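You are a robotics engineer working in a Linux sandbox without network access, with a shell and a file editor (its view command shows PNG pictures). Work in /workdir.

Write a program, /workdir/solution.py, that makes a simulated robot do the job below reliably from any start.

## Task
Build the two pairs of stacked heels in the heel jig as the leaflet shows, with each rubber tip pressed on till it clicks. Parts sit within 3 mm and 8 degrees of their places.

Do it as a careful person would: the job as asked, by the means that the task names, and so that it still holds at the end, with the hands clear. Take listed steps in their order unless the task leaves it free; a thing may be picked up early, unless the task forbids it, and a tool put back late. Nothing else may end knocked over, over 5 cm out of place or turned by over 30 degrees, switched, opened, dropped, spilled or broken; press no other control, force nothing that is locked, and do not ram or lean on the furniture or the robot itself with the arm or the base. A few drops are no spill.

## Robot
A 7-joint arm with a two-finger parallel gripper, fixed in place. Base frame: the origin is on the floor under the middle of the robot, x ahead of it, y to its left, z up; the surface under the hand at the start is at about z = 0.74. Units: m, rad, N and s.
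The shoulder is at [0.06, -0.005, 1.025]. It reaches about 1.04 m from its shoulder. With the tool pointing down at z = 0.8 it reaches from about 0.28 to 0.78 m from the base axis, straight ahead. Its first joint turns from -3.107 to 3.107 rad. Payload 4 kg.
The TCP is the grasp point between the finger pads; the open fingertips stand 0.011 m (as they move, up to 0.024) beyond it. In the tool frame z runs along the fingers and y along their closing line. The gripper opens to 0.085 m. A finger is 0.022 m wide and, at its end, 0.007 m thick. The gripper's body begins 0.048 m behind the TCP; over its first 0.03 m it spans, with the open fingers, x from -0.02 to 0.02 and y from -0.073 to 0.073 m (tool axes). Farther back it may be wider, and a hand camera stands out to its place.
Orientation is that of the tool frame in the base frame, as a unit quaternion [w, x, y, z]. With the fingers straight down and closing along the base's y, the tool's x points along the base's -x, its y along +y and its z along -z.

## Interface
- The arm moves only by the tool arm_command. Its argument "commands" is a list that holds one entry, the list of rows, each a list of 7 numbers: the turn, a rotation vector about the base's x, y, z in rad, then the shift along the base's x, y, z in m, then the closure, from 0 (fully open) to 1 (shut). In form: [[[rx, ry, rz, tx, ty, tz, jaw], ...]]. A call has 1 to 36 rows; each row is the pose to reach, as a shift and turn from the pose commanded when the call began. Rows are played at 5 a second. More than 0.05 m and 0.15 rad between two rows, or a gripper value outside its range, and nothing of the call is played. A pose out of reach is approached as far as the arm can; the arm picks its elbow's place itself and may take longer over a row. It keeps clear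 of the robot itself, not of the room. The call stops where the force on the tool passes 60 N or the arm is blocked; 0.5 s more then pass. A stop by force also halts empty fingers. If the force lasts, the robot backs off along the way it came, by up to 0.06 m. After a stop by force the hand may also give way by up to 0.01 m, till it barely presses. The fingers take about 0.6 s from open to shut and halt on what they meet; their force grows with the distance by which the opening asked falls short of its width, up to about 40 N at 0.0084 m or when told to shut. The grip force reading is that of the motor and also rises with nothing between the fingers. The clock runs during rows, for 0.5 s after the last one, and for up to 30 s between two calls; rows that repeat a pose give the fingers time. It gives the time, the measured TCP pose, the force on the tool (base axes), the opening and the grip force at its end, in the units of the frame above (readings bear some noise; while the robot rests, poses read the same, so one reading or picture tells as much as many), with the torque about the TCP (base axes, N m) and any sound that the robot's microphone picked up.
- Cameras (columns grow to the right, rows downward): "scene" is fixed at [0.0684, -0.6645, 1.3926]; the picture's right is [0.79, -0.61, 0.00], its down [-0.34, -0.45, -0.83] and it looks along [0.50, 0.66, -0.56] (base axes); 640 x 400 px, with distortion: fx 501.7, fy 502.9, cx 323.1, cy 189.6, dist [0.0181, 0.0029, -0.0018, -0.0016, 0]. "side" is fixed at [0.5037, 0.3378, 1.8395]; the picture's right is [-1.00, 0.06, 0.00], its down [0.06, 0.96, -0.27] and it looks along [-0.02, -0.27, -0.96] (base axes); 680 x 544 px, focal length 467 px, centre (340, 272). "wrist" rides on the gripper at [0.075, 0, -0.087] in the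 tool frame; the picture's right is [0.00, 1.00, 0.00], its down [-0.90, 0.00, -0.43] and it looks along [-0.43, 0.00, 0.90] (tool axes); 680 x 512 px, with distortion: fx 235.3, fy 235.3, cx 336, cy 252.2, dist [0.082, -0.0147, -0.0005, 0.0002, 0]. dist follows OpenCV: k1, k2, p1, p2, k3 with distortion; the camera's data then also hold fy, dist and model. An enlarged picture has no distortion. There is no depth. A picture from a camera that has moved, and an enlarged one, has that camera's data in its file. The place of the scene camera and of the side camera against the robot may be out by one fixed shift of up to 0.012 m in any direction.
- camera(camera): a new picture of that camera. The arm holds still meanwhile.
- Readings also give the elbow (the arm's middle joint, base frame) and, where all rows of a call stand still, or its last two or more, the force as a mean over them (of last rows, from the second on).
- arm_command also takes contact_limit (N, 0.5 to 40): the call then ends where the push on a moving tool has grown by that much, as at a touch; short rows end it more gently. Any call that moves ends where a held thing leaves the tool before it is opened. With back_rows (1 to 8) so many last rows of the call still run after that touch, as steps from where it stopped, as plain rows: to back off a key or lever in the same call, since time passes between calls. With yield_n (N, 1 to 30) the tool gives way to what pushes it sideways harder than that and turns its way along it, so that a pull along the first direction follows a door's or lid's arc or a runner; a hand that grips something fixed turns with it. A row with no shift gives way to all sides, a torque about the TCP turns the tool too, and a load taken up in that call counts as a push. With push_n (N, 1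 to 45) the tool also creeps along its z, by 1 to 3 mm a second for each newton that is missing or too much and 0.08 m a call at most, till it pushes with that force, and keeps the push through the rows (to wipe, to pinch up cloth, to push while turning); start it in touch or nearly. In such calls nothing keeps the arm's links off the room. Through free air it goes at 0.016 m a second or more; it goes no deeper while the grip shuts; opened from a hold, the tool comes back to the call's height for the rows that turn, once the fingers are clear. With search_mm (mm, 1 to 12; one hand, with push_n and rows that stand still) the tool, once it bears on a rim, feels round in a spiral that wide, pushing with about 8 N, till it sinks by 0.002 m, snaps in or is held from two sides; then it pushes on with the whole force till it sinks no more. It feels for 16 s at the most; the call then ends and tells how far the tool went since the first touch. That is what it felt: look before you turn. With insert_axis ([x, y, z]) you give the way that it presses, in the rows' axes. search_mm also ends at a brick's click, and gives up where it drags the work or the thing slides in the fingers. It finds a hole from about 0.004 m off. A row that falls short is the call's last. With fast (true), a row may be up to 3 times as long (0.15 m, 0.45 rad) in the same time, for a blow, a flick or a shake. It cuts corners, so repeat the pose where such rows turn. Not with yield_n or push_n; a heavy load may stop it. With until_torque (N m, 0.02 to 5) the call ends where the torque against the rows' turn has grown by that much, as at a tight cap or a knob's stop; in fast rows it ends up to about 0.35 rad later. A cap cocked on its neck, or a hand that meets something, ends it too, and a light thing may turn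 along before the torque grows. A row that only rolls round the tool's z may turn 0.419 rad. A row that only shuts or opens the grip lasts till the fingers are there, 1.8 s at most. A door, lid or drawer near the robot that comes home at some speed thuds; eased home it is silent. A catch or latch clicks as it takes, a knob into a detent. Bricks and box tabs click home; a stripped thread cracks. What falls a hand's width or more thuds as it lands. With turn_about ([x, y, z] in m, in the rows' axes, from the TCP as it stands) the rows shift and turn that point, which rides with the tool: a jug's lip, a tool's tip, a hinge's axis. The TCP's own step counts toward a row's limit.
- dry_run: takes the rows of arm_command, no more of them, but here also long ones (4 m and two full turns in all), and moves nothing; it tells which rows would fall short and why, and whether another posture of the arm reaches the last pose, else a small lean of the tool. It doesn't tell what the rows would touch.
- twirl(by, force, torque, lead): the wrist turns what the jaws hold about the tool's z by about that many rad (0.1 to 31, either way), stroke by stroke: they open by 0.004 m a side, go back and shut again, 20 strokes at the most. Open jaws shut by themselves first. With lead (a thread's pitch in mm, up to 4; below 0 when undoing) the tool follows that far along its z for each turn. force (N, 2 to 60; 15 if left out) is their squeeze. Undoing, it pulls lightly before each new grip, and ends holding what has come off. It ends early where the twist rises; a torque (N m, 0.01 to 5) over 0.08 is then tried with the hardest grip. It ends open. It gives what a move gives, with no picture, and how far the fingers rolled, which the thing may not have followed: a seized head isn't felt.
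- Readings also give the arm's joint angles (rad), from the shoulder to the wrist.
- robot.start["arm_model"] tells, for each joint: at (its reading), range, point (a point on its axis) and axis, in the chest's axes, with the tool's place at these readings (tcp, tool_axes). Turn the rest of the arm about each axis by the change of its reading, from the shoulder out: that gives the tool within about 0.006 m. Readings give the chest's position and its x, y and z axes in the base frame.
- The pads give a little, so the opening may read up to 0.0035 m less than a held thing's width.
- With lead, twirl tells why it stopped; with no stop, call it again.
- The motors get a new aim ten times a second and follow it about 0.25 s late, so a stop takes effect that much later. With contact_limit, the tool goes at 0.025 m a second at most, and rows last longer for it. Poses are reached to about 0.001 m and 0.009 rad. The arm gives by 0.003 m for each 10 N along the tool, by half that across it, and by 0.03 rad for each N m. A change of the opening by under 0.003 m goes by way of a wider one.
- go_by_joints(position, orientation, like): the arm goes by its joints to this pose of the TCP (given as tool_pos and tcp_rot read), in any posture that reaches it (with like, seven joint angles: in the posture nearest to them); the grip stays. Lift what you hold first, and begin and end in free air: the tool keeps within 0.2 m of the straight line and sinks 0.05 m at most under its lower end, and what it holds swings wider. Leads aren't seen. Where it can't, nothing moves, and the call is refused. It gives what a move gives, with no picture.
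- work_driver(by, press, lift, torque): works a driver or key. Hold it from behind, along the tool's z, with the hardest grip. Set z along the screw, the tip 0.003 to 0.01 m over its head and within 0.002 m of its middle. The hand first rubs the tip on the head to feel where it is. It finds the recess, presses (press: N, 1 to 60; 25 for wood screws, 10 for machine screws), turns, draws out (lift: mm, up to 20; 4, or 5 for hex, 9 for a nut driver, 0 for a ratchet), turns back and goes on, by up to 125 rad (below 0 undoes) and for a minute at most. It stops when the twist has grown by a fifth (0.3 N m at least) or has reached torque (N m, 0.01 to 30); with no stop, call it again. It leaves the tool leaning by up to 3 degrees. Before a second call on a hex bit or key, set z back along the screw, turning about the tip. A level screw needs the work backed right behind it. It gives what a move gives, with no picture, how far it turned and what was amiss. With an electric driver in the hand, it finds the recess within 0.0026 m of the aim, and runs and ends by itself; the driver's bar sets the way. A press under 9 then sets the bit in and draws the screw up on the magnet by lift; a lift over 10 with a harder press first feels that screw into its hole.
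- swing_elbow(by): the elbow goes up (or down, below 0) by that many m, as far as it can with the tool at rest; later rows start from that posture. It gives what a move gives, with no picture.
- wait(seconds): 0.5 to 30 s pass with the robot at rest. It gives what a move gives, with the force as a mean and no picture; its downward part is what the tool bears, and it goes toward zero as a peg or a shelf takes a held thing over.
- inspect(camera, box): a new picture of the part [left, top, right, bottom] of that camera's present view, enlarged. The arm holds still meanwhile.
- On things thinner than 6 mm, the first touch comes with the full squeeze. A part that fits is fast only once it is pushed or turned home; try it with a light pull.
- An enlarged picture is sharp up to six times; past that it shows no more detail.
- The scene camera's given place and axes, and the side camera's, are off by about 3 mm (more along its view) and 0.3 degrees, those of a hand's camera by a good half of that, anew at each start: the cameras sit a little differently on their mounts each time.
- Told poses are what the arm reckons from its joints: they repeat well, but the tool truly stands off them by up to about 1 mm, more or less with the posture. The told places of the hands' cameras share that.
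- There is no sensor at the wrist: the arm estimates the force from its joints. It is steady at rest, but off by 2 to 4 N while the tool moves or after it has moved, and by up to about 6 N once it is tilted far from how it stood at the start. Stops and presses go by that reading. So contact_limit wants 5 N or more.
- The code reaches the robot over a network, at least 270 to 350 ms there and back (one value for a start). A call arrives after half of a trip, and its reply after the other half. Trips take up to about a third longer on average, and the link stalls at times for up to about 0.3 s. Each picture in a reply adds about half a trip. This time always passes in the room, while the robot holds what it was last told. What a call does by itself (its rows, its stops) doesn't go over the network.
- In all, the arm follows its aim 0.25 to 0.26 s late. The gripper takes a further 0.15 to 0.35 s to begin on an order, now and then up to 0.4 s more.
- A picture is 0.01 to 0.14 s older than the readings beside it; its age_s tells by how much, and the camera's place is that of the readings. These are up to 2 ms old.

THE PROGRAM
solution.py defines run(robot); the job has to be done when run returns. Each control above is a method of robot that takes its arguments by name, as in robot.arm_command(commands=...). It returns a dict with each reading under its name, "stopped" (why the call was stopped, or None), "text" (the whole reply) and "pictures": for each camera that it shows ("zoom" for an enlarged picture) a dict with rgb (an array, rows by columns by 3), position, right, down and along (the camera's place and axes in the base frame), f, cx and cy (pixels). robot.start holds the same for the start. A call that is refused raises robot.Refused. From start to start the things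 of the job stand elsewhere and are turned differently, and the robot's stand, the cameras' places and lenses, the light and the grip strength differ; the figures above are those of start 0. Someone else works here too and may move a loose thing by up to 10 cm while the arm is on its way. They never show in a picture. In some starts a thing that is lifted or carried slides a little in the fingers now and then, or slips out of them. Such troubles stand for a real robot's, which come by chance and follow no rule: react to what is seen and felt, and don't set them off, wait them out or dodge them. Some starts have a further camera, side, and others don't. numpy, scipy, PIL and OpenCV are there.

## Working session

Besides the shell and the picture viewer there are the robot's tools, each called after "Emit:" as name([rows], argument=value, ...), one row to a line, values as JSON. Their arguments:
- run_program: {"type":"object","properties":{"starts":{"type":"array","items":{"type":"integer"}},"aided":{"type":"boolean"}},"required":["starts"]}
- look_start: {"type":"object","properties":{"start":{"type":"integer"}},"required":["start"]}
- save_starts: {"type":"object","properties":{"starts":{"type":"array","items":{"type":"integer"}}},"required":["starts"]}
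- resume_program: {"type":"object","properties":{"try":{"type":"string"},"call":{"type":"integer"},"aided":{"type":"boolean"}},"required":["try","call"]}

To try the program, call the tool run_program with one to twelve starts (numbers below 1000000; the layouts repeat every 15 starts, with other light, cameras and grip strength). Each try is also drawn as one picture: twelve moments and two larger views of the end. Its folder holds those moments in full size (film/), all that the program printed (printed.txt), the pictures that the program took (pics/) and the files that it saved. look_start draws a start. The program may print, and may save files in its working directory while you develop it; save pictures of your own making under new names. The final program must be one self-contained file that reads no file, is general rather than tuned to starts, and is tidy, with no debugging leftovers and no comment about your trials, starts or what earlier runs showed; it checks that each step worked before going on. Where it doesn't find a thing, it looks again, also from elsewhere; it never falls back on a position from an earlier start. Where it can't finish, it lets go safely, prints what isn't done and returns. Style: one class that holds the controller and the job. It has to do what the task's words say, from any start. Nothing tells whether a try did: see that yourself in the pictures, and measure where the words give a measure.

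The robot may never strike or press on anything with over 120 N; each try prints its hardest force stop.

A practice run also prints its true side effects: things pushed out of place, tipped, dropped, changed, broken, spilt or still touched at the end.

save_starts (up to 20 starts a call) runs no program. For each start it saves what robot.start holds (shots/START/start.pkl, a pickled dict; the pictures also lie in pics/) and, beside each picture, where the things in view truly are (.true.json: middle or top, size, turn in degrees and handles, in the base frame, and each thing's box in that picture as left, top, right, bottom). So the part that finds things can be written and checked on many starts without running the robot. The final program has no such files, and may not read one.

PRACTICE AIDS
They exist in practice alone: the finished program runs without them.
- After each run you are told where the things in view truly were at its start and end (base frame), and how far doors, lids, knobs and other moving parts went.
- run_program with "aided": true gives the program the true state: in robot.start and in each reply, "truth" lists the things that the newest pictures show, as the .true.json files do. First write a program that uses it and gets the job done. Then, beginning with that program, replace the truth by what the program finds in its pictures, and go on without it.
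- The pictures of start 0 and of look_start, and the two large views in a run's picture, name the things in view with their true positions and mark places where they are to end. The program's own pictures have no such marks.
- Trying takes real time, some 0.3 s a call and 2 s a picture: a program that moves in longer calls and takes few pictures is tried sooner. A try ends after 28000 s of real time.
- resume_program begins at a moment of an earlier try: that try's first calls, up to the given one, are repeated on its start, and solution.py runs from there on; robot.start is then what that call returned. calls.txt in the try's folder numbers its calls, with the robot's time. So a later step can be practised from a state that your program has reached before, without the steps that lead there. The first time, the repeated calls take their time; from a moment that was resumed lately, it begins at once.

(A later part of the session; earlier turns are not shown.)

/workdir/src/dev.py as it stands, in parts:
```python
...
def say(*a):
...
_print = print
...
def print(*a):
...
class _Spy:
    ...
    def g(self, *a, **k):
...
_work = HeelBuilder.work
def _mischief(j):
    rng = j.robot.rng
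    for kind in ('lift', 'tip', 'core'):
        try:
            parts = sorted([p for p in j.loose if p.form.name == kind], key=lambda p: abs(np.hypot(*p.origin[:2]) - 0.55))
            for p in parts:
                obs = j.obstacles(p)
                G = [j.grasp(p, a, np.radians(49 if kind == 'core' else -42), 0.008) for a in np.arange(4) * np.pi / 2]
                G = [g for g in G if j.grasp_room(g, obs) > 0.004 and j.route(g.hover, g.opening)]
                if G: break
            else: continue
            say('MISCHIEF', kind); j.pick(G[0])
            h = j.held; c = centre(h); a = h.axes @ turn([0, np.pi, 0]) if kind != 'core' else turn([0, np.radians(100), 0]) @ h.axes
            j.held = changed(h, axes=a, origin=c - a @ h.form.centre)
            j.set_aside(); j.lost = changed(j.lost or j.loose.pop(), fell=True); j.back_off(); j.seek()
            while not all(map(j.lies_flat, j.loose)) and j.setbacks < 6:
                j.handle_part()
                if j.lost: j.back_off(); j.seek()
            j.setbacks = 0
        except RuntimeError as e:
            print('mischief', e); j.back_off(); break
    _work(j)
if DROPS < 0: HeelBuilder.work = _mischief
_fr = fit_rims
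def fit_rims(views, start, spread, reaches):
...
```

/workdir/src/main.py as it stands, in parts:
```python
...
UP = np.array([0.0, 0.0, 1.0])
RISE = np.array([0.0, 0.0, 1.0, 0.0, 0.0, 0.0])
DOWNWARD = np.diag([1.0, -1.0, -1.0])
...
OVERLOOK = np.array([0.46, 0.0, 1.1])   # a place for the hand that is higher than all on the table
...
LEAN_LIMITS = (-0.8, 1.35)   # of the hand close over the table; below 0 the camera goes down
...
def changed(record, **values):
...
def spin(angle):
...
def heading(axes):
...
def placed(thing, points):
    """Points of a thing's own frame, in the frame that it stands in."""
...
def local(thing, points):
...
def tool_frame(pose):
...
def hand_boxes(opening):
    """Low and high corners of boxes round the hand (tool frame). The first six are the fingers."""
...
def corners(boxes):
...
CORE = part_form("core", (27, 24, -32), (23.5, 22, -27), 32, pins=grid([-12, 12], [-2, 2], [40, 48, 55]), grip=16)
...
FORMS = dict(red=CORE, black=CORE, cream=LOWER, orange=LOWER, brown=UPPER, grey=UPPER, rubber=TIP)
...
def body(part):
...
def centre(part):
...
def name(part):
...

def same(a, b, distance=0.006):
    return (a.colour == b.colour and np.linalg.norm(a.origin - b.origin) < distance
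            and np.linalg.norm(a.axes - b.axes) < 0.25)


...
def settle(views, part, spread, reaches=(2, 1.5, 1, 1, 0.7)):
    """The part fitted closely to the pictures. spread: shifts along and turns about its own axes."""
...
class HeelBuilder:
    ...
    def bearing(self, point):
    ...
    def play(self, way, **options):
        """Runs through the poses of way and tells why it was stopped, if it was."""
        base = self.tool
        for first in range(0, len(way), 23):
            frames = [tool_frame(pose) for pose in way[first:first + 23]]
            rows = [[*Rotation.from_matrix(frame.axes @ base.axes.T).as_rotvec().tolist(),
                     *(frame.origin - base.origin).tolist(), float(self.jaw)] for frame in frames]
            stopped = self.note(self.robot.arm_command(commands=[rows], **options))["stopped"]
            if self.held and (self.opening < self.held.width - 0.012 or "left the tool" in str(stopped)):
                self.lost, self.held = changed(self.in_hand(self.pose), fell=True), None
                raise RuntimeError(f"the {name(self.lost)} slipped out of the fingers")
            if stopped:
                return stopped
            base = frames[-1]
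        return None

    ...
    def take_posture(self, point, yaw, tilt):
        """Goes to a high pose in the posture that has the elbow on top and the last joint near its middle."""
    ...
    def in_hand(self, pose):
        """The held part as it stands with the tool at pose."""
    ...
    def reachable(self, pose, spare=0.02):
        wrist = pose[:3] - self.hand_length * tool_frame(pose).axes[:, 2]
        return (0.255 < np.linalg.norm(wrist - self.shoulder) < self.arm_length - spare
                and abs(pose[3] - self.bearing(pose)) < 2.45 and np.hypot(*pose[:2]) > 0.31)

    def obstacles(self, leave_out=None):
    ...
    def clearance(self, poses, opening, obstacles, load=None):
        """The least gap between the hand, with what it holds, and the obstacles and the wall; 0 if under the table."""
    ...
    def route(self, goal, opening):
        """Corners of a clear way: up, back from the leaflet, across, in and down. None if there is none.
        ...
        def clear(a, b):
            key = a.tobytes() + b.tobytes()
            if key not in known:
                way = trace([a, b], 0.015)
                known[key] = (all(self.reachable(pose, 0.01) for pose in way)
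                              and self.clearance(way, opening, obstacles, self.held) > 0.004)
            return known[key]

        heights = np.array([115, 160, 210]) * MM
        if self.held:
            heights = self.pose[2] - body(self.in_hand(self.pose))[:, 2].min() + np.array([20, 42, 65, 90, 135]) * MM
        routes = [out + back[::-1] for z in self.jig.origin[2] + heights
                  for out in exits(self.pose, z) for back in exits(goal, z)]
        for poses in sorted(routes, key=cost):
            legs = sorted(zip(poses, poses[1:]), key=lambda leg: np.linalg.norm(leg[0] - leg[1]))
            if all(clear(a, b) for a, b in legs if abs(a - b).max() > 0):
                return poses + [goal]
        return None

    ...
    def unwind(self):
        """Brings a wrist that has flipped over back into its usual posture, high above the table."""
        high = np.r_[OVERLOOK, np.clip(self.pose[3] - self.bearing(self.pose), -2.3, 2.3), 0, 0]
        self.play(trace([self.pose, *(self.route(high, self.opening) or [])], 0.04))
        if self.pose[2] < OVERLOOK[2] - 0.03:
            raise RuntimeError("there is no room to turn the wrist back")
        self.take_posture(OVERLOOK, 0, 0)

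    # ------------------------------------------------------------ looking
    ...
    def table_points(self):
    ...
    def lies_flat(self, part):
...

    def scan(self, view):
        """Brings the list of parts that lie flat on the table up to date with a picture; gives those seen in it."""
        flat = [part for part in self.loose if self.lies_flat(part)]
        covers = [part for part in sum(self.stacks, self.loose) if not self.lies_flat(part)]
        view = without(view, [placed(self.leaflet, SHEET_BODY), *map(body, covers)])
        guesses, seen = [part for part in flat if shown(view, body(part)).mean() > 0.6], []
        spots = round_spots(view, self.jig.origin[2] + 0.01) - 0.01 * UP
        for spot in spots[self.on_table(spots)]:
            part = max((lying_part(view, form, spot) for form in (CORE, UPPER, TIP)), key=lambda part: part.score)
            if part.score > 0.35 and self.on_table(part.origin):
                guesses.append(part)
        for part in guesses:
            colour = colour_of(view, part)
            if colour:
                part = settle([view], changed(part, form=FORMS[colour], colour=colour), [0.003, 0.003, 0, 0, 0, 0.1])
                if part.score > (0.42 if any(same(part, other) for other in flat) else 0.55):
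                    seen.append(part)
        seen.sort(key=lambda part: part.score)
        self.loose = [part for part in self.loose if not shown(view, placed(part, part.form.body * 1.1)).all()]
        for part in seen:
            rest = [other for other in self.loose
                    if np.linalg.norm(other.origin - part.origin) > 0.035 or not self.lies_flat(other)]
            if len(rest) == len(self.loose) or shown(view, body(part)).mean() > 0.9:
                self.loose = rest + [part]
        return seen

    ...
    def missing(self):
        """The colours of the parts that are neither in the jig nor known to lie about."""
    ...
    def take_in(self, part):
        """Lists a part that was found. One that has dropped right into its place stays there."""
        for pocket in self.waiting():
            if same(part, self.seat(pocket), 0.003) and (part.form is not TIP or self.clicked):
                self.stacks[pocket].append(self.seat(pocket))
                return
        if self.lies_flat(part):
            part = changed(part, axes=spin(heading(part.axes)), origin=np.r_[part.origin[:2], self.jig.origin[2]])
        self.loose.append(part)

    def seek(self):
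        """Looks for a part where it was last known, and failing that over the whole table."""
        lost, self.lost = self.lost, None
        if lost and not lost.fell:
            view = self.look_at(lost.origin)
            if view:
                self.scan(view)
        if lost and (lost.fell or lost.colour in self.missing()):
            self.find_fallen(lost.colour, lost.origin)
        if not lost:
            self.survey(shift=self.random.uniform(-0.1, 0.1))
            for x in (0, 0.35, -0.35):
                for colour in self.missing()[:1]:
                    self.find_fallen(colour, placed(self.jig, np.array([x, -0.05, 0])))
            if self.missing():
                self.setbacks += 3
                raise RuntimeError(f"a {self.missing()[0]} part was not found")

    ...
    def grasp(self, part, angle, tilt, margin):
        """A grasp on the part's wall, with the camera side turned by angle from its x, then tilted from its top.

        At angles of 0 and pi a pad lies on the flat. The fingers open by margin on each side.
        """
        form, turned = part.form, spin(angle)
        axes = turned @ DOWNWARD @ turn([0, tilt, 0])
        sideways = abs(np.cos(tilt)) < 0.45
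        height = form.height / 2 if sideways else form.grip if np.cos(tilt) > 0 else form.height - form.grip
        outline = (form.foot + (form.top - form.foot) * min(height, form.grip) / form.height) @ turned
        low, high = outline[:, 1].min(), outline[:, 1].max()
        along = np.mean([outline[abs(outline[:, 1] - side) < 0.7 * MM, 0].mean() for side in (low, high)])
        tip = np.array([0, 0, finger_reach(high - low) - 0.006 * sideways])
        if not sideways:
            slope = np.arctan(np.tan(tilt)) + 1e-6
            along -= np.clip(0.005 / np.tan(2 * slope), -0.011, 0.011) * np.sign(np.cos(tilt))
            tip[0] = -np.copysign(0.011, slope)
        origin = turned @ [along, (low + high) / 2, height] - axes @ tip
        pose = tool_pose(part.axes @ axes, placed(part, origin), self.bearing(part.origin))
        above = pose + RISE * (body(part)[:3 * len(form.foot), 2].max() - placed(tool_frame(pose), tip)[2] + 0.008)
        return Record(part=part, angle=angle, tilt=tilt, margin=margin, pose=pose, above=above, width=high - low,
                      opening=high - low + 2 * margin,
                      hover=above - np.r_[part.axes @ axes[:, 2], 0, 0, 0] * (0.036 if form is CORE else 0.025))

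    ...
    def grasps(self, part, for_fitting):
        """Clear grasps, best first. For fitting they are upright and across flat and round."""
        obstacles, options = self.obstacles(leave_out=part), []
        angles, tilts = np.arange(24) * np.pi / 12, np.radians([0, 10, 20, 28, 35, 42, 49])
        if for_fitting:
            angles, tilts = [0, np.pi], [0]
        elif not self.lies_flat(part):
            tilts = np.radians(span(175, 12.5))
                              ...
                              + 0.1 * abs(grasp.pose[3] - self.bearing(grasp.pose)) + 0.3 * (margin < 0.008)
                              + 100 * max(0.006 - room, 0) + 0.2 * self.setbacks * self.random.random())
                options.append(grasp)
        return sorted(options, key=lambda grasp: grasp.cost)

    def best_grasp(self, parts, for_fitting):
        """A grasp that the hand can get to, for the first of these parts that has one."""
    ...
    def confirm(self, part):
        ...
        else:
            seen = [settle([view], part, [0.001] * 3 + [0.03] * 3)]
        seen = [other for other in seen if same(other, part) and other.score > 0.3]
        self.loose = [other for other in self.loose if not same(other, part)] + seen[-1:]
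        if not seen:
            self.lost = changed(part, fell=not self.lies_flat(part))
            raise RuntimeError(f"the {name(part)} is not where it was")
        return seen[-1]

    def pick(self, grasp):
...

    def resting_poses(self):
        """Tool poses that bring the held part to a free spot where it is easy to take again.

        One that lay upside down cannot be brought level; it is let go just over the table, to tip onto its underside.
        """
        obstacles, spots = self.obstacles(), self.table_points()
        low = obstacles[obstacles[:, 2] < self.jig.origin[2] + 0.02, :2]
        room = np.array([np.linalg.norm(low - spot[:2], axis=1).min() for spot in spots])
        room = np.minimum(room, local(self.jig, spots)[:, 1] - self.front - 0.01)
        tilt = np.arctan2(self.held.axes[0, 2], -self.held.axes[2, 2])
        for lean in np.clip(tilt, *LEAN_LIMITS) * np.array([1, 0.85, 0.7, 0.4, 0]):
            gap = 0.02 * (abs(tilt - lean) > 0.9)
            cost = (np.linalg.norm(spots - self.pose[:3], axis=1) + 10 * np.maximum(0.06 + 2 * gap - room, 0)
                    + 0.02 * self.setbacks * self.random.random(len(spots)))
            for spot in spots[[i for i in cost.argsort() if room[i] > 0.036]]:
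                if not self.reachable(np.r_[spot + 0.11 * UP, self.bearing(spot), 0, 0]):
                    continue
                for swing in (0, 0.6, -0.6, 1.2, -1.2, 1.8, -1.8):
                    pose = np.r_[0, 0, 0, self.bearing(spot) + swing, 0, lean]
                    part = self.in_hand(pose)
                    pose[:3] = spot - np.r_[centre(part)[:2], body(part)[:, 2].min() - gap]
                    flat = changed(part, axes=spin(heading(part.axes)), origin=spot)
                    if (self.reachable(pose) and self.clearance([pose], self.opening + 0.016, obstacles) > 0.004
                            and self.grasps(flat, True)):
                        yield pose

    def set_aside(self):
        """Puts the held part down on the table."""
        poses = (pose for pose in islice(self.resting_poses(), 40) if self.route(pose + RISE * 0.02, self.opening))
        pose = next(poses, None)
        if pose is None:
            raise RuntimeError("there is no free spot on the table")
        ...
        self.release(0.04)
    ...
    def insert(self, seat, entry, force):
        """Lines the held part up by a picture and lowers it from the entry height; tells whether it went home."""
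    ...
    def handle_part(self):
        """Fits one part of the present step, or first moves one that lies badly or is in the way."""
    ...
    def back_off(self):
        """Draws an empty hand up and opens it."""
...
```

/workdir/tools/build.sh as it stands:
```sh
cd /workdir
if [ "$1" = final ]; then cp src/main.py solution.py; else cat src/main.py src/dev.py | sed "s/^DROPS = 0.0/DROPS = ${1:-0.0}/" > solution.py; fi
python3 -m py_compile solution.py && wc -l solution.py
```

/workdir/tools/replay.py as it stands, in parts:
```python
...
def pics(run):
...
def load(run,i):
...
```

```bash
cd /workdir && sed -n 418,466p runs/012_start14/log.txt | grep -v -E "scan|^   \[" | sed -E "s/\([0-9]+, \[[^]]*\]\) //; s/arm_command //" | cut -c1-200; cat tools/replay.py; sed -n 1040,1054p runs/012_start6/log.txt | cut -c1-330
```

```text
<< seek cpu 28.6 None
>> pick grasp[[orange [0.452  0.1231 0.7479] yaw 177.0 z [ 0.014  0.002 -1.   ] sc 0.94 sh 0.86 me 0.94] ang 270 tilt 162 m 0.0045 w 0.0465 pose [ 0.4522  0.1315  0.7645  1.5164 -0.014  -0.3022]]
#201 t=573.5 {} p [0.4525, 0.1391, 0.8034] F [-0.4, 1.5, 0.5] w 0.056 0.1 q [0.01, 0.88, -0.84, 1.79, 0.95, 1.17, 0.21]  
>> confirm [orange [0.452  0.1231 0.7479] yaw 177.0 z [ 0.014  0.002 -1.   ] sc 0.94 sh 0.86 me 0.94]
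#202 t=573.5 picture 61
<< confirm cpu 0.0 [orange [0.4523 0.1231 0.7481] yaw 176.9 z [-0.001  0.001 -1.   ] sc 0.97 sh 0.98 me 0.94]
#203 t=575.2 {} p [0.4533, 0.1311, 0.7797] F [0.4, 0.6, 0.3] w 0.056 0.0 q [0.01, 0.92, -0.81, 1.8, 0.97, 1.13, 0.19]  
#204 t=576.8 {'contact_limit': 7} p [0.4521, 0.132, 0.7651] F [0.6, 0.6, 1.6] w 0.056 0.0 q [0.02, 0.95, -0.79, 1.8, 1.0, 1.11, 0.18]  
#205 t=579.1 {} p [0.4523, 0.132, 0.7655] F [0.3, 0.6, 1.7] w 0.0468 37.0 q [0.02, 0.95, -0.79, 1.8, 1.0, 1.11, 0.18]  
<< pick cpu 0.1 [orange [-0.0033 -0.      0.0193] yaw -90.0 z [ 0.3   -0.001  0.954] sc 0.97 sh 0.98 me 0.94]
>> set_aside
#206 t=584.3 {} p [0.4351, 0.0632, 0.814] F [0.5, -2.2, -5.3] w 0.0468 37.3 q [-1.29, 1.48, -0.61, 2.43, 1.34, -0.65, 0.76]  
#207 t=586.3 {'contact_limit': 5} p [0.4353, 0.0636, 0.7909] F [0.1, -0.9, -5.3] w 0.0468 38.0 q [-1.28, 1.53, -0.59, 2.38, 1.38, -0.64, 0.76]  
#208 t=588.1 {} p [0.4351, 0.0637, 0.7909] F [-0.4, -1.3, -5.2] w 0.0628 0.1 q [-1.29, 1.54, -0.58, 2.38, 1.39, -0.64, 0.76]  
#209 t=589.5 {} p [0.4354, 0.0637, 0.8304] F [-0.3, -1.2, -5.8] w 0.0628 0.0 q [-1.29, 1.44, -0.64, 2.45, 1.34, -0.64, 0.72]  
<< set_aside cpu 0.4 None
>> seek
>> find_fallen orange [0.4476 0.0768 0.7834]
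<< find_fallen cpu 1.2 None
<< seek cpu 1.2 None
>> seek
>> survey
<< survey cpu 5.3 front -0.22799999999999987 wall 0.20100000000000007 n 11
>> find_fallen orange [ 0.5339 -0.0399  0.7401]
<< find_fallen cpu 2.4 None
>> find_fallen orange [ 0.5339 -0.3899  0.7401]
<< find_fallen cpu 5.5 None
>> find_fallen orange [0.5339 0.3101 0.7401]
<< find_fallen cpu 4.7 None
PRINT Setback: a orange part was not found
>> back_off
#210 t=609.8 {} p [0.4355, 0.0637, 0.8656] F [0.0, -1.1, -5.0] w 0.0628 0.0 q [-1.3, 1.34, -0.71, 2.49, 1.3, -0.63, 0.66]  
#211 t=611.6 {} p [0.4356, 0.0636, 0.8652] F [-0.7, -1.4, -5.1] w 0.0848 0.1 q [-1.3, 1.34, -0.71, 2.49, 1.31, -0.63, 0.66]  
<< back_off cpu 0.0 None
PRINT Not done: heel 1 from the left lacks its cream lift, brown lift, rubber tip.
PRINT Not done: heel 2 from the left lacks its cream lift, brown lift, rubber tip.
PRINT Not done: heel 3 from the left lacks its orange lift, grey lift, rubber tip.
PRINT Not done: heel 4 from the left lacks its orange lift, grey lift, rubber tip.
import sys, pickle, cv2, numpy as np
sys.path[:0]=['/workdir/src','/workdir/tools']
import main
from main import *
from mont import mont
np.set_printoptions(precision=4,suppress=True,linewidth=200)
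def _back(v):
    if isinstance(v,str) and v.startswith('FORM:'): return getattr(main,v[5:])
    if isinstance(v,Record): return Record(**{k:_back(x) for k,x in vars(v).items()})
    if isinstance(v,list): return [_back(x) for x in v]
    return v
_cache={}
def pics(run):
    if run not in _cache:
        _cache.clear(); _cache[run]=pickle.load(open(f'/workdir/runs/{run}/pics.pkl','rb'))
    return _cache[run]
def load(run,i):
    e=pics(run)[i]
    b=HeelBuilder.__new__(HeelBuilder)
    vars(b).update({k:_back(v) for k,v in pickle.loads(e['state']).items()})
    pic=dict(e['pic']); pic['rgb']=cv2.imdecode(pic['rgb'],1)
    b.robot=Record(inspect=lambda **k:dict(pictures=dict(zoom=pic)))
    if 'args' in e: v=b.picture(*e['args'])
    else:
        w=make_view(pic,b.mount,1.15*(pic['position'][2]-0.74))
        v=changed(without(w,placed(b.tool,corners(hand_boxes(b.opening)[:6]))),whole=w)
    return b,v,pic['rgb'][...,::-1].copy(),e
def draw(im,view,part,col=(0,255,0)):
    for u in project(view,part_edges(view,part)[0]): cv2.circle(im,tuple((u*16).round().astype(int)),20,col,-1,cv2.LINE_AA,4)
def short(v):
    return f"[{getattr(v, 'colour', v.form.name)} {centre(v)} yaw {np.degrees(heading(v.axes)):.1f} z {v.axes[:, 2].round(2)} sc {getattr(v, 'score', 0):.2f} sh {getattr(v, 'share', 0):.2f} me {getattr(v, 'merit', 0):.2f}]"
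def true_part(t,z):
    c=t['name'].split()[0]; f=FORMS[c]; a=spin(np.radians(t['yaw']))
    return Record(form=f,colour=c,axes=a,origin=np.r_[t['centre'][:2],z]-a@(f.centre*[1,1,0]))
<< find_fallen cpu 27.1 None
<< seek cpu 27.1 None
>> pick grasp[[rubber [0.5012 0.1011 0.7477] yaw -97.3 z [-0.009 -0.006 -1.   ] sc 0.96 sh 0.85 me 0.95] ang 90 tilt 162 m 0.008 w 0.0427 pose [ 0.4992  0.1014  0.7649 -0.1284 -0.0069 -0.314 ]]
#505 t=1332.0 arm_command (13, [-0.0596, 0.3107, -0.5962, 0.1366, -0.094, -0.1145, 0.3111]) {} p [0.5068, 0.0996, 0.8041] F [-0.3, 1.0, -0.2] w 0.0583 0.2 q [-0.22, 0.98, -0.72, 1.43, 0.47, 1.24, -0.69]  
>> confirm [rubber [0.5012 0.1011 0.7477] yaw -97.3 z [-0.009 -0.006 -1.   ] sc 0.96 sh 0.85 me 0.95]
#506 t=1332.0 picture 137
<< confirm cpu 0.1 [rubber [0.5    0.1016 0.7478] yaw -97.7 z [ 0.028 -0.007 -1.   ] sc 0.86 sh 0.85 me 0.95]
#507 t=1333.8 arm_command (2, [-0.0021, -0.0388, -0.0092, -0.0094, 0.0024, -0.0233, 0.3111]) {} p [0.4982, 0.1024, 0.7815] F [-0.9, 1.3, -1.8] w 0.0583 0.0 q [-0.22, 0.97, -0.7, 1.52, 0.5, 1.12, -0.74]  
#508 t=1335.7 arm_command (5, [-0.0022, -0.0025, 0.0013, -0.0008, -0.0004, -0.0167, 0.3111]) {'contact_limit': 7} p [0.4972, 0.1025, 0.7642] F [-0.9, 0.5, -0.4] w 0.0583 0.2 q [-0.2, 0.99, -0.68, 1.54, 0.52, 1.07, -0.75]  
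#509 t=1337.6 arm_command (3, [0.0, -0.0, 0.0, 0.0, 0.0, 0.0, 1.0]) {} p [0.4969, 0.102, 0.7648] F [-0.9, -0.1, -0.3] w 0.0429 21.9 q [-0.2, 0.99, -0.68, 1.54, 0.52, 1.07, -0.75]  
<< pick cpu 0.1 [rubber [0.0075 0.     0.0156] yaw 90.1 z [ 0.292 -0.001  0.957] sc 0.86 sh 0.85 me 0.95]
>> set_aside
#510 t=1345.2 arm_command (20, [0.6884, -1.3245, 1.0024, -0.0398, 0.0934, 0.036, 1.0]) {} p [0.4878, 0.1267, 0.7855] F [-0.9, 0.8, 0.6] w 0.0 15.9 q [-0.14, 0.76, -0.65, 1.92, 0.8, 0.65, -0.84]  STOP stopped in row 8: the held thing left the tool; the commanded pose is now the measured one
PRINT Setback: the rubber tip slipped out of the fingers
>> back_off
```

```bash
cd /workdir && cat > /tmp/f1.py <<'E'
import sys;sys.path.insert(0,'tools')
from replay import *
def over(p): return changed(p,axes=p.axes@np.diag([-1.,1,-1]),origin=placed(p,p.form.height*UP))
rows=[]
for run in sys.argv[1:]:
    for i,e in enumerate(pics(run)):
        if e['where'][-1]!='confirm' and 'confirm' not in e['where']: continue
        b,v,im,e=load(run,i)
        p=min(b.loose,key=lambda p:np.linalg.norm(centre(p)-e['args'][0]))
        if p.form is CORE or abs(p.axes[2,2])<0.99 or p.origin[2]>0.752: continue
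        flipped=p.axes[2,2]<0
        up=over(p) if flipped else p
        up=changed(up,axes=spin(heading(up.axes)),origin=np.r_[up.origin[:2],b.jig.origin[2]])
        a=settle([v],up,[.003,.003,0,0,0,.1]);c=settle([v],over(a),[.003,.003,0,0,0,.1])
        rows.append((p.colour,flipped,a.score,c.score,a.share,c.share,run,i))
for col in FORMS:
    for fl in (0,1):
        r=np.array([x[2:6] for x in rows if x[0]==col and x[1]==fl])
        if len(r): print(col,fl,len(r),'dscore',np.percentile(r[:,0]-r[:,1],[0,10,50,100]).round(2),'dshare',np.percentile(r[:,2]-r[:,3],[0,10,50,100]).round(2),'up',r[:,0].min().round(2),r[:,0].max().round(2))
print([(x[0],x[1],round(x[2],2),round(x[3],2),x[6],x[7]) for x in rows if (x[2]-x[3])*(1-2*x[1])<0.05])
E
OMP_NUM_THREADS=1 python3 /tmp/f1.py $(ls runs | grep -E "^01[12]")
```

```text
cream 0 36 dscore [-0.1   0.15  0.19  0.26] dshare [-0.43  0.32  0.37  0.5 ] up 0.59 0.82
cream 1 1 dscore [-0.08 -0.08 -0.08 -0.08] dshare [-0.32 -0.32 -0.32 -0.32] up 0.66 0.66
orange 0 53 dscore [-0.01  0.13  0.17  0.22] dshare [-0.01  0.25  0.4   0.53] up 0.01 0.97
orange 1 7 dscore [-0.34 -0.3  -0.26 -0.06] dshare [-0.61 -0.57 -0.43 -0.27] up 0.61 0.88
brown 0 38 dscore [0.13 0.15 0.19 0.29] dshare [0.2  0.3  0.39 0.56] up 0.88 0.97
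grey 0 26 dscore [0.1  0.15 0.19 0.32] dshare [0.26 0.38 0.45 0.63] up 0.76 0.9
grey 1 2 dscore [-0.15 -0.15 -0.13 -0.11] dshare [-0.35 -0.34 -0.32 -0.3 ] up 0.67 0.68
rubber 0 50 dscore [0.2  0.32 0.38 0.43] dshare [0.26 0.36 0.5  0.6 ] up 0.81 0.93
rubber 1 7 dscore [-0.42 -0.39 -0.34 -0.29] dshare [-0.38 -0.34 -0.18 -0.09] up 0.5 0.66
[('cream', np.False_, np.float64(0.59), np.float64(0.69), '012_start1', 57), ('orange', np.False_, np.float64(0.01), np.float64(0.02), '012_start14', 28)]
```

```bash
cd /workdir && cp src/main.py src/main_v3.py && python3 - <<'E'
p='src/main.py';s=open(p).read()
def rep(a,b):
    global s
    assert s.count(a)==1,a
    s=s.replace(a,b)
# geometry helper
rep('''def same(a, b, distance=0.006):''','''def turned_over(part):
    return changed(part, axes=part.axes * [-1, 1, -1], origin=placed(part, part.form.height * UP))


def same(a, b, distance=0.006):''')
# reach
rep('''        return (0.255 < np.linalg.norm(wrist - self.shoulder) < self.arm_length - spare
                and abs(pose[3] - self.bearing(pose)) < 2.45 and np.hypot(*pose[:2]) > 0.31)
''','''        return (0.245 + spare < np.linalg.norm(wrist - self.shoulder) < self.arm_length - spare
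                and abs(pose[3] - self.bearing(pose)) < 2.45 and np.hypot(*pose[:2]) > 0.31)

    def keeps_in_reach(self, way):
        """A way may begin outside the usual reach, but not leave it."""
        inside = [self.reachable(pose, 0.01) for pose in way]
        return inside == sorted(inside)
''')
rep('''                known[key] = (all(self.reachable(pose, 0.01) for pose in way)
                              and self.clearance(way, opening, obstacles, self.held) > 0.004)
''','''                known[key] = self.keeps_in_reach([a] + way) and self.clearance(way, opening, obstacles, self.held) > 0.004
''')
rep('''            if all(clear(a, b) for a, b in legs if abs(a - b).max() > 0):
''','''            if self.keeps_in_reach([self.pose, poses[0]]) and all(clear(a, b) for a, b in legs if (a != b).any()):
''')
rep('''        if self.pose[2] < OVERLOOK[2] - 0.03:
            raise RuntimeError("there is no room to turn the wrist back")
        self.take_posture(OVERLOOK, 0, 0)
''','''        if self.pose[2] > OVERLOOK[2] - 0.03:
            self.take_posture(OVERLOOK, 0, 0)
''')
# resting on the table
rep('''    def scan(self, view):''','''    def rested(self, part):
        """The part, made to touch the table if it nearly does, and evened out if it lies there on either face."""
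        if body(part)[:, 2].min() > self.jig.origin[2] + 0.002:
            return part
        if abs(part.axes[2, 2]) > 0.997:
            part = changed(part, axes=spin(heading(part.axes)) @ (np.eye(3) if part.axes[2, 2] > 0 else DOWNWARD))
        return changed(part, origin=part.origin + UP * (self.jig.origin[2] - body(part)[:, 2].min()))

    def scan(self, view):''')
rep('''        if self.lies_flat(part):
            part = changed(part, axes=spin(heading(part.axes)), origin=np.r_[part.origin[:2], self.jig.origin[2]])
        self.loose.append(part)
''','''        self.loose.append(self.rested(part))
''')
rep('''            seen = [settle([view], part, [0.001] * 3 + [0.03] * 3)]
        seen = [other for other in seen if same(other, part) and other.score > 0.3]
        self.loose = [other for other in self.loose if not same(other, part)] + seen[-1:]
        if not seen:
            self.lost = changed(part, fell=not self.lies_flat(part))
            raise RuntimeError(f"the {name(part)} is not where it was")
        return seen[-1]
''','''            seen = [self.rested(settle([view], self.rested(part), [0.001, 0.001, 0.0005, 0.02, 0.02, 0.03]))]
        seen = [other for other in seen if same(other, part) and other.score > 0.3]
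        self.loose = [other for other in self.loose if not same(other, part)]
        if not seen:
            self.lost = changed(part, fell=not self.lies_flat(part))
            raise RuntimeError(f"the {name(part)} is not where it was")
        over = settle([view], turned_over(seen[-1]), [0.003, 0.003, 0, 0, 0, 0.1])
        if self.lies_flat(part) and part.form is not CORE and over.score > seen[-1].score + 0.02:
            self.loose.append(over)
            raise RuntimeError(f"the {name(part)} lies upside down")
        self.loose.append(seen[-1])
        return seen[-1]
''')
# overhang
rep('''                      opening=high - low + 2 * margin,
''','''                      opening=high - low + 2 * margin, overhang=(np.sign(tilt) * (outline[:, 0] - along)).max(),
''')
rep('''                              + 100 * max(0.006 - room, 0) + 0.2 * self.setbacks * self.random.random())
''','''                              + 100 * max(0.006 - room, 0) - 25 * grasp.overhang * (tilt > 2)
                              + 0.1 * self.setbacks * self.random.random())
''')
a=s.index('    def resting_poses(self):');b=s.index('    def set_aside(self):')
s=s[:a]+'''    def resting_poses(self):
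        """Tool poses that bring the held part to a free spot where it is easy to take again.

        One that lay upside down cannot be brought level; it is stood on its edge, leaning, to tip onto its underside.
        """
        obstacles, spots = self.obstacles(), self.table_points()
        low = obstacles[obstacles[:, 2] < self.jig.origin[2] + 0.02, :2]
        room = np.array([np.linalg.norm(low - spot[:2], axis=1).min() for spot in spots])
        room = np.minimum(room, local(self.jig, spots)[:, 1] - self.front - 0.01)
        tilt = np.arctan2(self.held.axes[0, 2], -self.held.axes[2, 2])
        for lean in np.clip(tilt, *LEAN_LIMITS) * np.array([1, 0.93, 0.86, 0.78, 0.7, 0.4, 0]):
            pose = np.r_[0, 0, 0, 0, 0, lean]
            palm = placed(tool_frame(pose), corners(hand_boxes(self.opening)[6:]))
            if palm[..., 2].min() < body(self.in_hand(pose))[:, 2].min() + 0.002:
                continue
            cost = (np.linalg.norm(spots - self.pose[:3], axis=1) + 0.02 * self.setbacks * self.random.random(len(spots))
                    + 10 * np.maximum((0.09 if abs(tilt - lean) > 0.5 else 0.06) - room, 0))
            for spot in spots[[i for i in cost.argsort() if room[i] > 0.036]]:
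                if not self.reachable(np.r_[spot + 0.11 * UP, self.bearing(spot), 0, 0]):
                    continue
                for swing in (0, 0.6, -0.6, 1.2, -1.2, 1.8, -1.8):
                    pose = np.r_[0, 0, 0, self.bearing(spot) + swing, 0, lean]
                    part = self.in_hand(pose)
                    pose[:3] = spot - np.r_[centre(part)[:2], body(part)[:, 2].min()]
                    flat = changed(part, axes=spin(heading(part.axes)), origin=spot)
                    if (self.reachable(pose) and self.reachable(pose + RISE * 0.14)
                            and self.clearance([pose], self.opening + 0.016, obstacles) > 0.004
                            and self.grasps(flat, True)):
                        yield pose

'''+s[b:]
rep('''                raise RuntimeError(f"a {self.missing()[0]} part was not found")''','''                raise RuntimeError(f"not found: {', '.join(self.missing())}")''')
open(p,'w').write(s)
E
awk 'length>120{print FILENAME": "FNR}' src/main.py; cat /tmp/t10.py
```

```text
src/main.py: 665
src/main.py: 1023
import sys; sys.path.insert(0,'/workdir/tools')
from fallen import *
run='010_start14'
def case(label,make):
    b,views,ims,e,colour,T=prepare(run,groups(run)[0])
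    p=make(b,views,colour); b.take_in(p); p=b.loose[-1]
    t=time.process_time(); g=b.best_grasp([p],False)
    if not g: print(label,'no grasp'); return
    print(label,f'{time.process_time()-t:.1f}s ang',round(np.degrees(g.angle)),'tilt',round(np.degrees(g.tilt)),'pose',g.pose,'w',round(g.width,4),'room',round(b.grasp_room(g,b.obstacles(p)),4))
    b.loose.remove(p) if False else b.loose.pop()
    b.pose=g.pose; b.tool=tool_frame(g.pose); b.opening=g.width
    b.held=changed(p,axes=b.tool.axes.T@p.axes,origin=local(b.tool,p.origin),width=g.width)
    t=time.process_time()
    pose=next((q for q in islice(b.resting_poses(),40) if b.route(q+RISE*0.02,b.opening)),None)
    print('    rest',f'{time.process_time()-t:.1f}s',pose,'part tilt',pose is not None and round(np.degrees(np.arccos(b.in_hand(pose).axes[2,2].clip(-1,1)))))
def lying(colour,axes,xy):
    def make(b,views,c):
        p=Record(form=FORMS[colour],colour=colour,axes=axes,origin=np.zeros(3))
        p.origin=np.r_[xy,b.jig.origin[2]-body(p)[:,2].min()]; return p
    return make
case('core on rim',lambda b,v,c:b.best_fallen(v,c,[np.array([.583,.086,.772])]))
for yaw in (0,1.2,2.5):
    case('flipped lift',lying('cream',spin(yaw)@turn([0,np.pi,0]),[.42,.29]))
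    case('core on side',lying('red',spin(yaw)@turn([1.63,0,0]),[.41,.29]))
    case('leaning tip',lying('rubber',spin(yaw)@turn([0.3,0.3,0]),[.42,.29]))
```

```bash
cd /workdir && python3 - <<'E'
p='src/main.py';s=open(p).read()
def rep(a,b):
    global s
    assert s.count(a)==1,a
    s=s.replace(a,b)
rep('''                known[key] = self.keeps_in_reach([a] + way) and self.clearance(way, opening, obstacles, self.held) > 0.004
''','''                known[key] = (self.keeps_in_reach([a] + way)
                              and self.clearance(way, opening, obstacles, self.held) > 0.004)
''')
rep('''            cost = (np.linalg.norm(spots - self.pose[:3], axis=1) + 0.02 * self.setbacks * self.random.random(len(spots))
                    + 10 * np.maximum((0.09 if abs(tilt - lean) > 0.5 else 0.06) - room, 0))
''','''            cost = (np.linalg.norm(spots - self.pose[:3], axis=1) + 10 * np.maximum(0.06 - room, 0)
                    + 0.02 * self.setbacks * self.random.random(len(spots)))
            cost += 10 * np.maximum(0.09 - room, 0) * (abs(tilt - lean) > 0.5)
''')
open(p,'w').write(s)
E
cat > /tmp/t11.py <<'E'
import sys,time; sys.path.insert(0,'/workdir/tools')
from replay import *
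rng=np.random.default_rng(int(sys.argv[1]))
for run in sys.argv[2:]:
    E=pics(run)
    idx=[i for i,e in enumerate(E) if 'insert' in e['where']]
    for i in (idx[4],idx[-3]):
      for k in range(3):
        b,v,im,e=load(run,i); colour=b.held.colour; b.held=None; b.setbacks=1
        b.pose=np.r_[0.45,0,0.93,0,0,0];b.tool=tool_frame(b.pose);b.opening=0.085
        obs=b.obstacles()
        while True:
            xy=placed(b.jig,np.array([rng.uniform(-.25,.25),rng.uniform(-.15,-.06),0]))
            if np.linalg.norm(obs[:,:2]-xy[:2],axis=1).min()>0.029: break
        p=turned_over(Record(form=FORMS[colour],colour=colour,axes=spin(rng.uniform(-3.2,3.2)),origin=xy)); b.loose.append(p)
        t=time.process_time(); g=b.best_grasp([p],False)
        if not g: print(run,colour,local(b.jig,xy).round(2),'no grasp'); continue
        b.loose.pop(); b.pose=g.pose; b.tool=tool_frame(g.pose); b.opening=g.width
        b.held=changed(p,axes=b.tool.axes.T@p.axes,origin=local(b.tool,p.origin),width=g.width)
        t1=time.process_time()
        pose=next((q for q in islice(b.resting_poses(),40) if b.route(q+RISE*0.02,b.opening)),None)
        print(run,colour,local(b.jig,xy).round(2),f'{t1-t:.1f}s ang',round(np.degrees(g.angle)),'tilt',round(np.degrees(g.tilt)),'oh',round(g.overhang*1000),'rest',f'{time.process_time()-t1:.1f}s',pose if pose is None else pose.round(2),'tilt',pose is not None and round(np.degrees(np.arccos(b.in_hand(pose).axes[2,2].clip(-1,1)))))
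E
export OMP_NUM_THREADS=1; python3 /tmp/t11.py 1 012_start4 012_start10 012_start1 > /tmp/a.txt & python3 /tmp/t11.py 2 011_start3 012_start2 012_start7 > /tmp/b.txt; wait; cat /tmp/a.txt /tmp/b.txt
```

```text
012_start4 orange [ 0.13 -0.1   0.  ] 1.4s ang 180 tilt 138 oh 24 rest 0.4s [ 0.63 -0.37  0.76 -0.58  0.    1.16] tilt 71
012_start4 orange [ 0.14 -0.12  0.  ] 1.6s ang 270 tilt 138 oh 33 rest 0.4s [ 0.63 -0.37  0.77 -0.58  0.    1.16] tilt 71
012_start4 orange [ 0.13 -0.12  0.  ] 1.5s ang 270 tilt 138 oh 33 rest 0.4s [ 0.63 -0.37  0.77 -0.58  0.    1.16] tilt 71
012_start4 rubber [ 0.24 -0.06  0.  ] 1.5s ang 180 tilt 138 oh 22 rest 0.2s [ 0.46 -0.3   0.76 -0.01  0.    1.05] tilt 77
012_start4 rubber [ 0.02 -0.13  0.  ] 1.7s ang 270 tilt 162 oh 37 rest 0.2s [ 0.44 -0.07  0.77  1.07  0.    1.26] tilt 91
012_start4 rubber [ 0.23 -0.1   0.  ] 1.5s ang 270 tilt 150 oh 32 rest 0.2s [ 0.44 -0.28  0.77  0.    0.    1.16] tilt 83
012_start10 cream [ 0.06 -0.08  0.  ] 1.1s ang 270 tilt 138 oh 33 rest 0.3s [ 0.49 -0.23  0.77  0.13  0.    1.16] tilt 71
012_start10 cream [ 0.21 -0.15  0.  ] 1.3s ang 270 tilt 138 oh 33 rest 0.2s [ 0.49 -0.23  0.77  0.13  0.    1.16] tilt 71
012_start10 cream [-0.02 -0.14  0.  ] 1.3s ang 270 tilt 138 oh 33 rest 0.3s [ 0.49 -0.23  0.77  0.13  0.    1.16] tilt 71
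012_start10 rubber [ 0.18 -0.1   0.  ] 1.6s ang 270 tilt 162 oh 37 rest 0.2s [ 0.49 -0.23  0.77  0.13  0.    1.26] tilt 91
012_start10 rubber [ 0.17 -0.1   0.  ] 1.6s ang 270 tilt 138 oh 30 rest 0.2s [ 0.48 -0.16  0.77  0.26  0.    1.16] tilt 71
012_start10 rubber [ 0.13 -0.14  0.  ] 1.6s ang 270 tilt 138 oh 30 rest 0.2s [ 0.49 -0.14  0.77  0.93  0.    1.16] tilt 71
012_start1 orange [ 0.09 -0.08  0.  ] 1.0s ang 255 tilt 162 oh 37 rest 0.3s [ 0.6  -0.23  0.77  0.22  0.    1.26] tilt 91
012_start1 orange [ 0.15 -0.13  0.  ] 1.4s ang 270 tilt 138 oh 33 rest 0.4s [ 0.58 -0.23  0.77  0.21  0.    1.16] tilt 71
012_start1 orange [ 0.07 -0.09  0.  ] 1.2s ang 255 tilt 138 oh 30 rest 0.4s [ 0.56 -0.25  0.77  0.18  0.    1.16] tilt 71
012_start1 rubber [-0.11 -0.13  0.  ] 1.6s ang 270 tilt 138 oh 30 rest 0.2s [0.45 0.17 0.77 1.68 0.   1.16] tilt 71
012_start1 rubber [-0.17 -0.11  0.  ] 1.5s ang 90 tilt 138 oh 16 rest 4.8s [0.46 0.28 0.76 1.25 0.   0.94] tilt 83
012_start1 rubber [-0.04 -0.1   0.  ] 1.8s ang 270 tilt 150 oh 32 rest 0.2s [0.45 0.08 0.77 1.48 0.   1.16] tilt 83
011_start3 cream [-0.12 -0.12  0.  ] 1.1s ang 90 tilt 162 oh 24 rest 0.3s [0.41 0.25 0.76 1.88 0.   1.05] tilt 102
011_start3 cream [-0.22 -0.13  0.  ] 1.0s ang 0 tilt 150 oh 26 rest 0.4s [0.58 0.4  0.77 0.66 0.   1.16] tilt 83
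011_start3 cream [-0.03 -0.09  0.  ] 1.2s ang 180 tilt 138 oh 24 rest 0.5s [0.58 0.4  0.76 0.66 0.   1.16] tilt 71
011_start3 rubber [ 0.09 -0.11  0.  ] 1.7s ang 270 tilt 175 oh 40 rest 0.8s [ 0.39  0.04  0.77 -1.13  0.    1.26] tilt 103
011_start3 rubber [-0.08 -0.1   0.  ] 1.9s ang 90 tilt 150 oh 18 rest 0.2s [0.4  0.15 0.76 1.67 0.   1.05] tilt 90
011_start3 rubber [ 0.14 -0.12  0.  ] 1.5s ang 270 tilt 138 oh 30 rest 0.7s [ 0.39 -0.02  0.77 -1.3   0.    1.16] tilt 71
012_start2 cream [-0.01 -0.09  0.  ] 0.8s ang 180 tilt 162 oh 30 rest 0.3s [0.54 0.02 0.77 0.68 0.   1.16] tilt 96
012_start2 cream [ 0.19 -0.09  0.  ] 1.0s ang 15 tilt 138 oh 34 rest 0.3s [ 0.53 -0.19  0.77  0.24  0.    1.16] tilt 71
012_start2 cream [ 0.18 -0.11  0.  ] 1.4s ang 270 tilt 138 oh 33 rest 0.3s [ 0.53 -0.2   0.77  0.24  0.    1.16] tilt 71
012_start2 rubber [ 0.06 -0.08  0.  ] 1.1s ang 0 tilt 175 oh 32 rest 0.2s [ 0.54 -0.09  0.77  0.44  0.    1.16] tilt 108
012_start2 rubber [ 0.1  -0.12  0.  ] 1.6s ang 270 tilt 138 oh 30 rest 0.2s [ 0.53 -0.14  0.77  0.35  0.    1.16] tilt 71
012_start2 rubber [-0.14 -0.14  0.  ] 1.4s ang 270 tilt 138 oh 30 rest 0.2s [0.54 0.08 0.77 0.8  0.   1.16] tilt 71
012_start7 cream [ 0.1  -0.11  0.  ] 1.6s ang 270 tilt 138 oh 33 rest 0.3s [ 0.49 -0.05  0.77  1.14  0.    1.16] tilt 71
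012_start7 cream [ 0.17 -0.12  0.  ] 1.5s ang 270 tilt 138 oh 33 rest 1.1s [ 0.5  -0.11  0.77 -0.89  0.    1.16] tilt 71
012_start7 cream [-0.05 -0.13  0.  ] 1.0s ang 180 tilt 150 oh 26 rest 0.3s [ 0.49 -0.04  0.77  1.14  0.    1.16] tilt 83
012_start7 rubber [-0.16 -0.1   0.  ] 1.5s ang 90 tilt 138 oh 16 rest 3.7s [0.5  0.34 0.76 0.66 0.   0.94] tilt 83
012_start7 rubber [-0.24 -0.08  0.  ] 1.3s ang 90 tilt 138 oh 16 rest 3.8s [0.53 0.37 0.76 0.66 0.   0.94] tilt 83
012_start7 rubber [-0.02 -0.11  0.  ] 2.1s ang 270 tilt 138 oh 30 rest 0.2s [0.49 0.12 0.77 0.9  0.   1.16] tilt 71
```

```bash
cd /workdir && python3 - <<'E'
p='src/main.py';s=open(p).read()
def rep(a,b):
    global s
    assert s.count(a)==1,a
    s=s.replace(a,b)
rep('''        One that lay upside down cannot be brought level; it is stood on its edge, leaning, to tip onto its underside.
''','''        One that lay upside down cannot be brought level. It is set on its edge: either leaning so far that it tips
        onto its underside, or upright, to be taken again. In between, it might fall either way.
''')
rep('''            if palm[..., 2].min() < body(self.in_hand(pose))[:, 2].min() + 0.002:
''','''            if palm[..., 2].min() < body(self.in_hand(pose))[:, 2].min() + 0.002 or 1.27 < abs(tilt - lean) < 1.6:
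''')
rep('''np.array([1, 0.93, 0.86, 0.78, 0.7, 0.4, 0])''','''np.r_[np.linspace(1, 0.5, 11), 0.3, 0]''')
open(p,'w').write(s)
p='src/dev.py';s=open(p).read()
rep('''            print('mischief', e); j.back_off(); break
    _work(j)
''','''            print('mischief', e); j.back_off()
            if j.held: j.set_aside()
            if j.lost: j.back_off(); j.seek()
''')
rep('''            while not all(map(j.lies_flat, j.loose)) and j.setbacks < 6:
                j.handle_part()
                if j.lost: j.back_off(); j.seek()
''','''            while (j.held or j.lost or not all(map(j.lies_flat, j.loose))) and j.setbacks < 8:
                try:
                    j.set_aside() if j.held else j.seek() if j.lost else j.handle_part()
                except RuntimeError as e:
                    print('Setback', e); j.setbacks += 1; j.back_off()
            say('MISCHIEF done', kind, j.setbacks, j.missing()); _print(kind, j.setbacks, j.missing(), end='; ')
''')
open(p,'w').write(s)
E
sh tools/build.sh -1
```

```text
1312 solution.py
```

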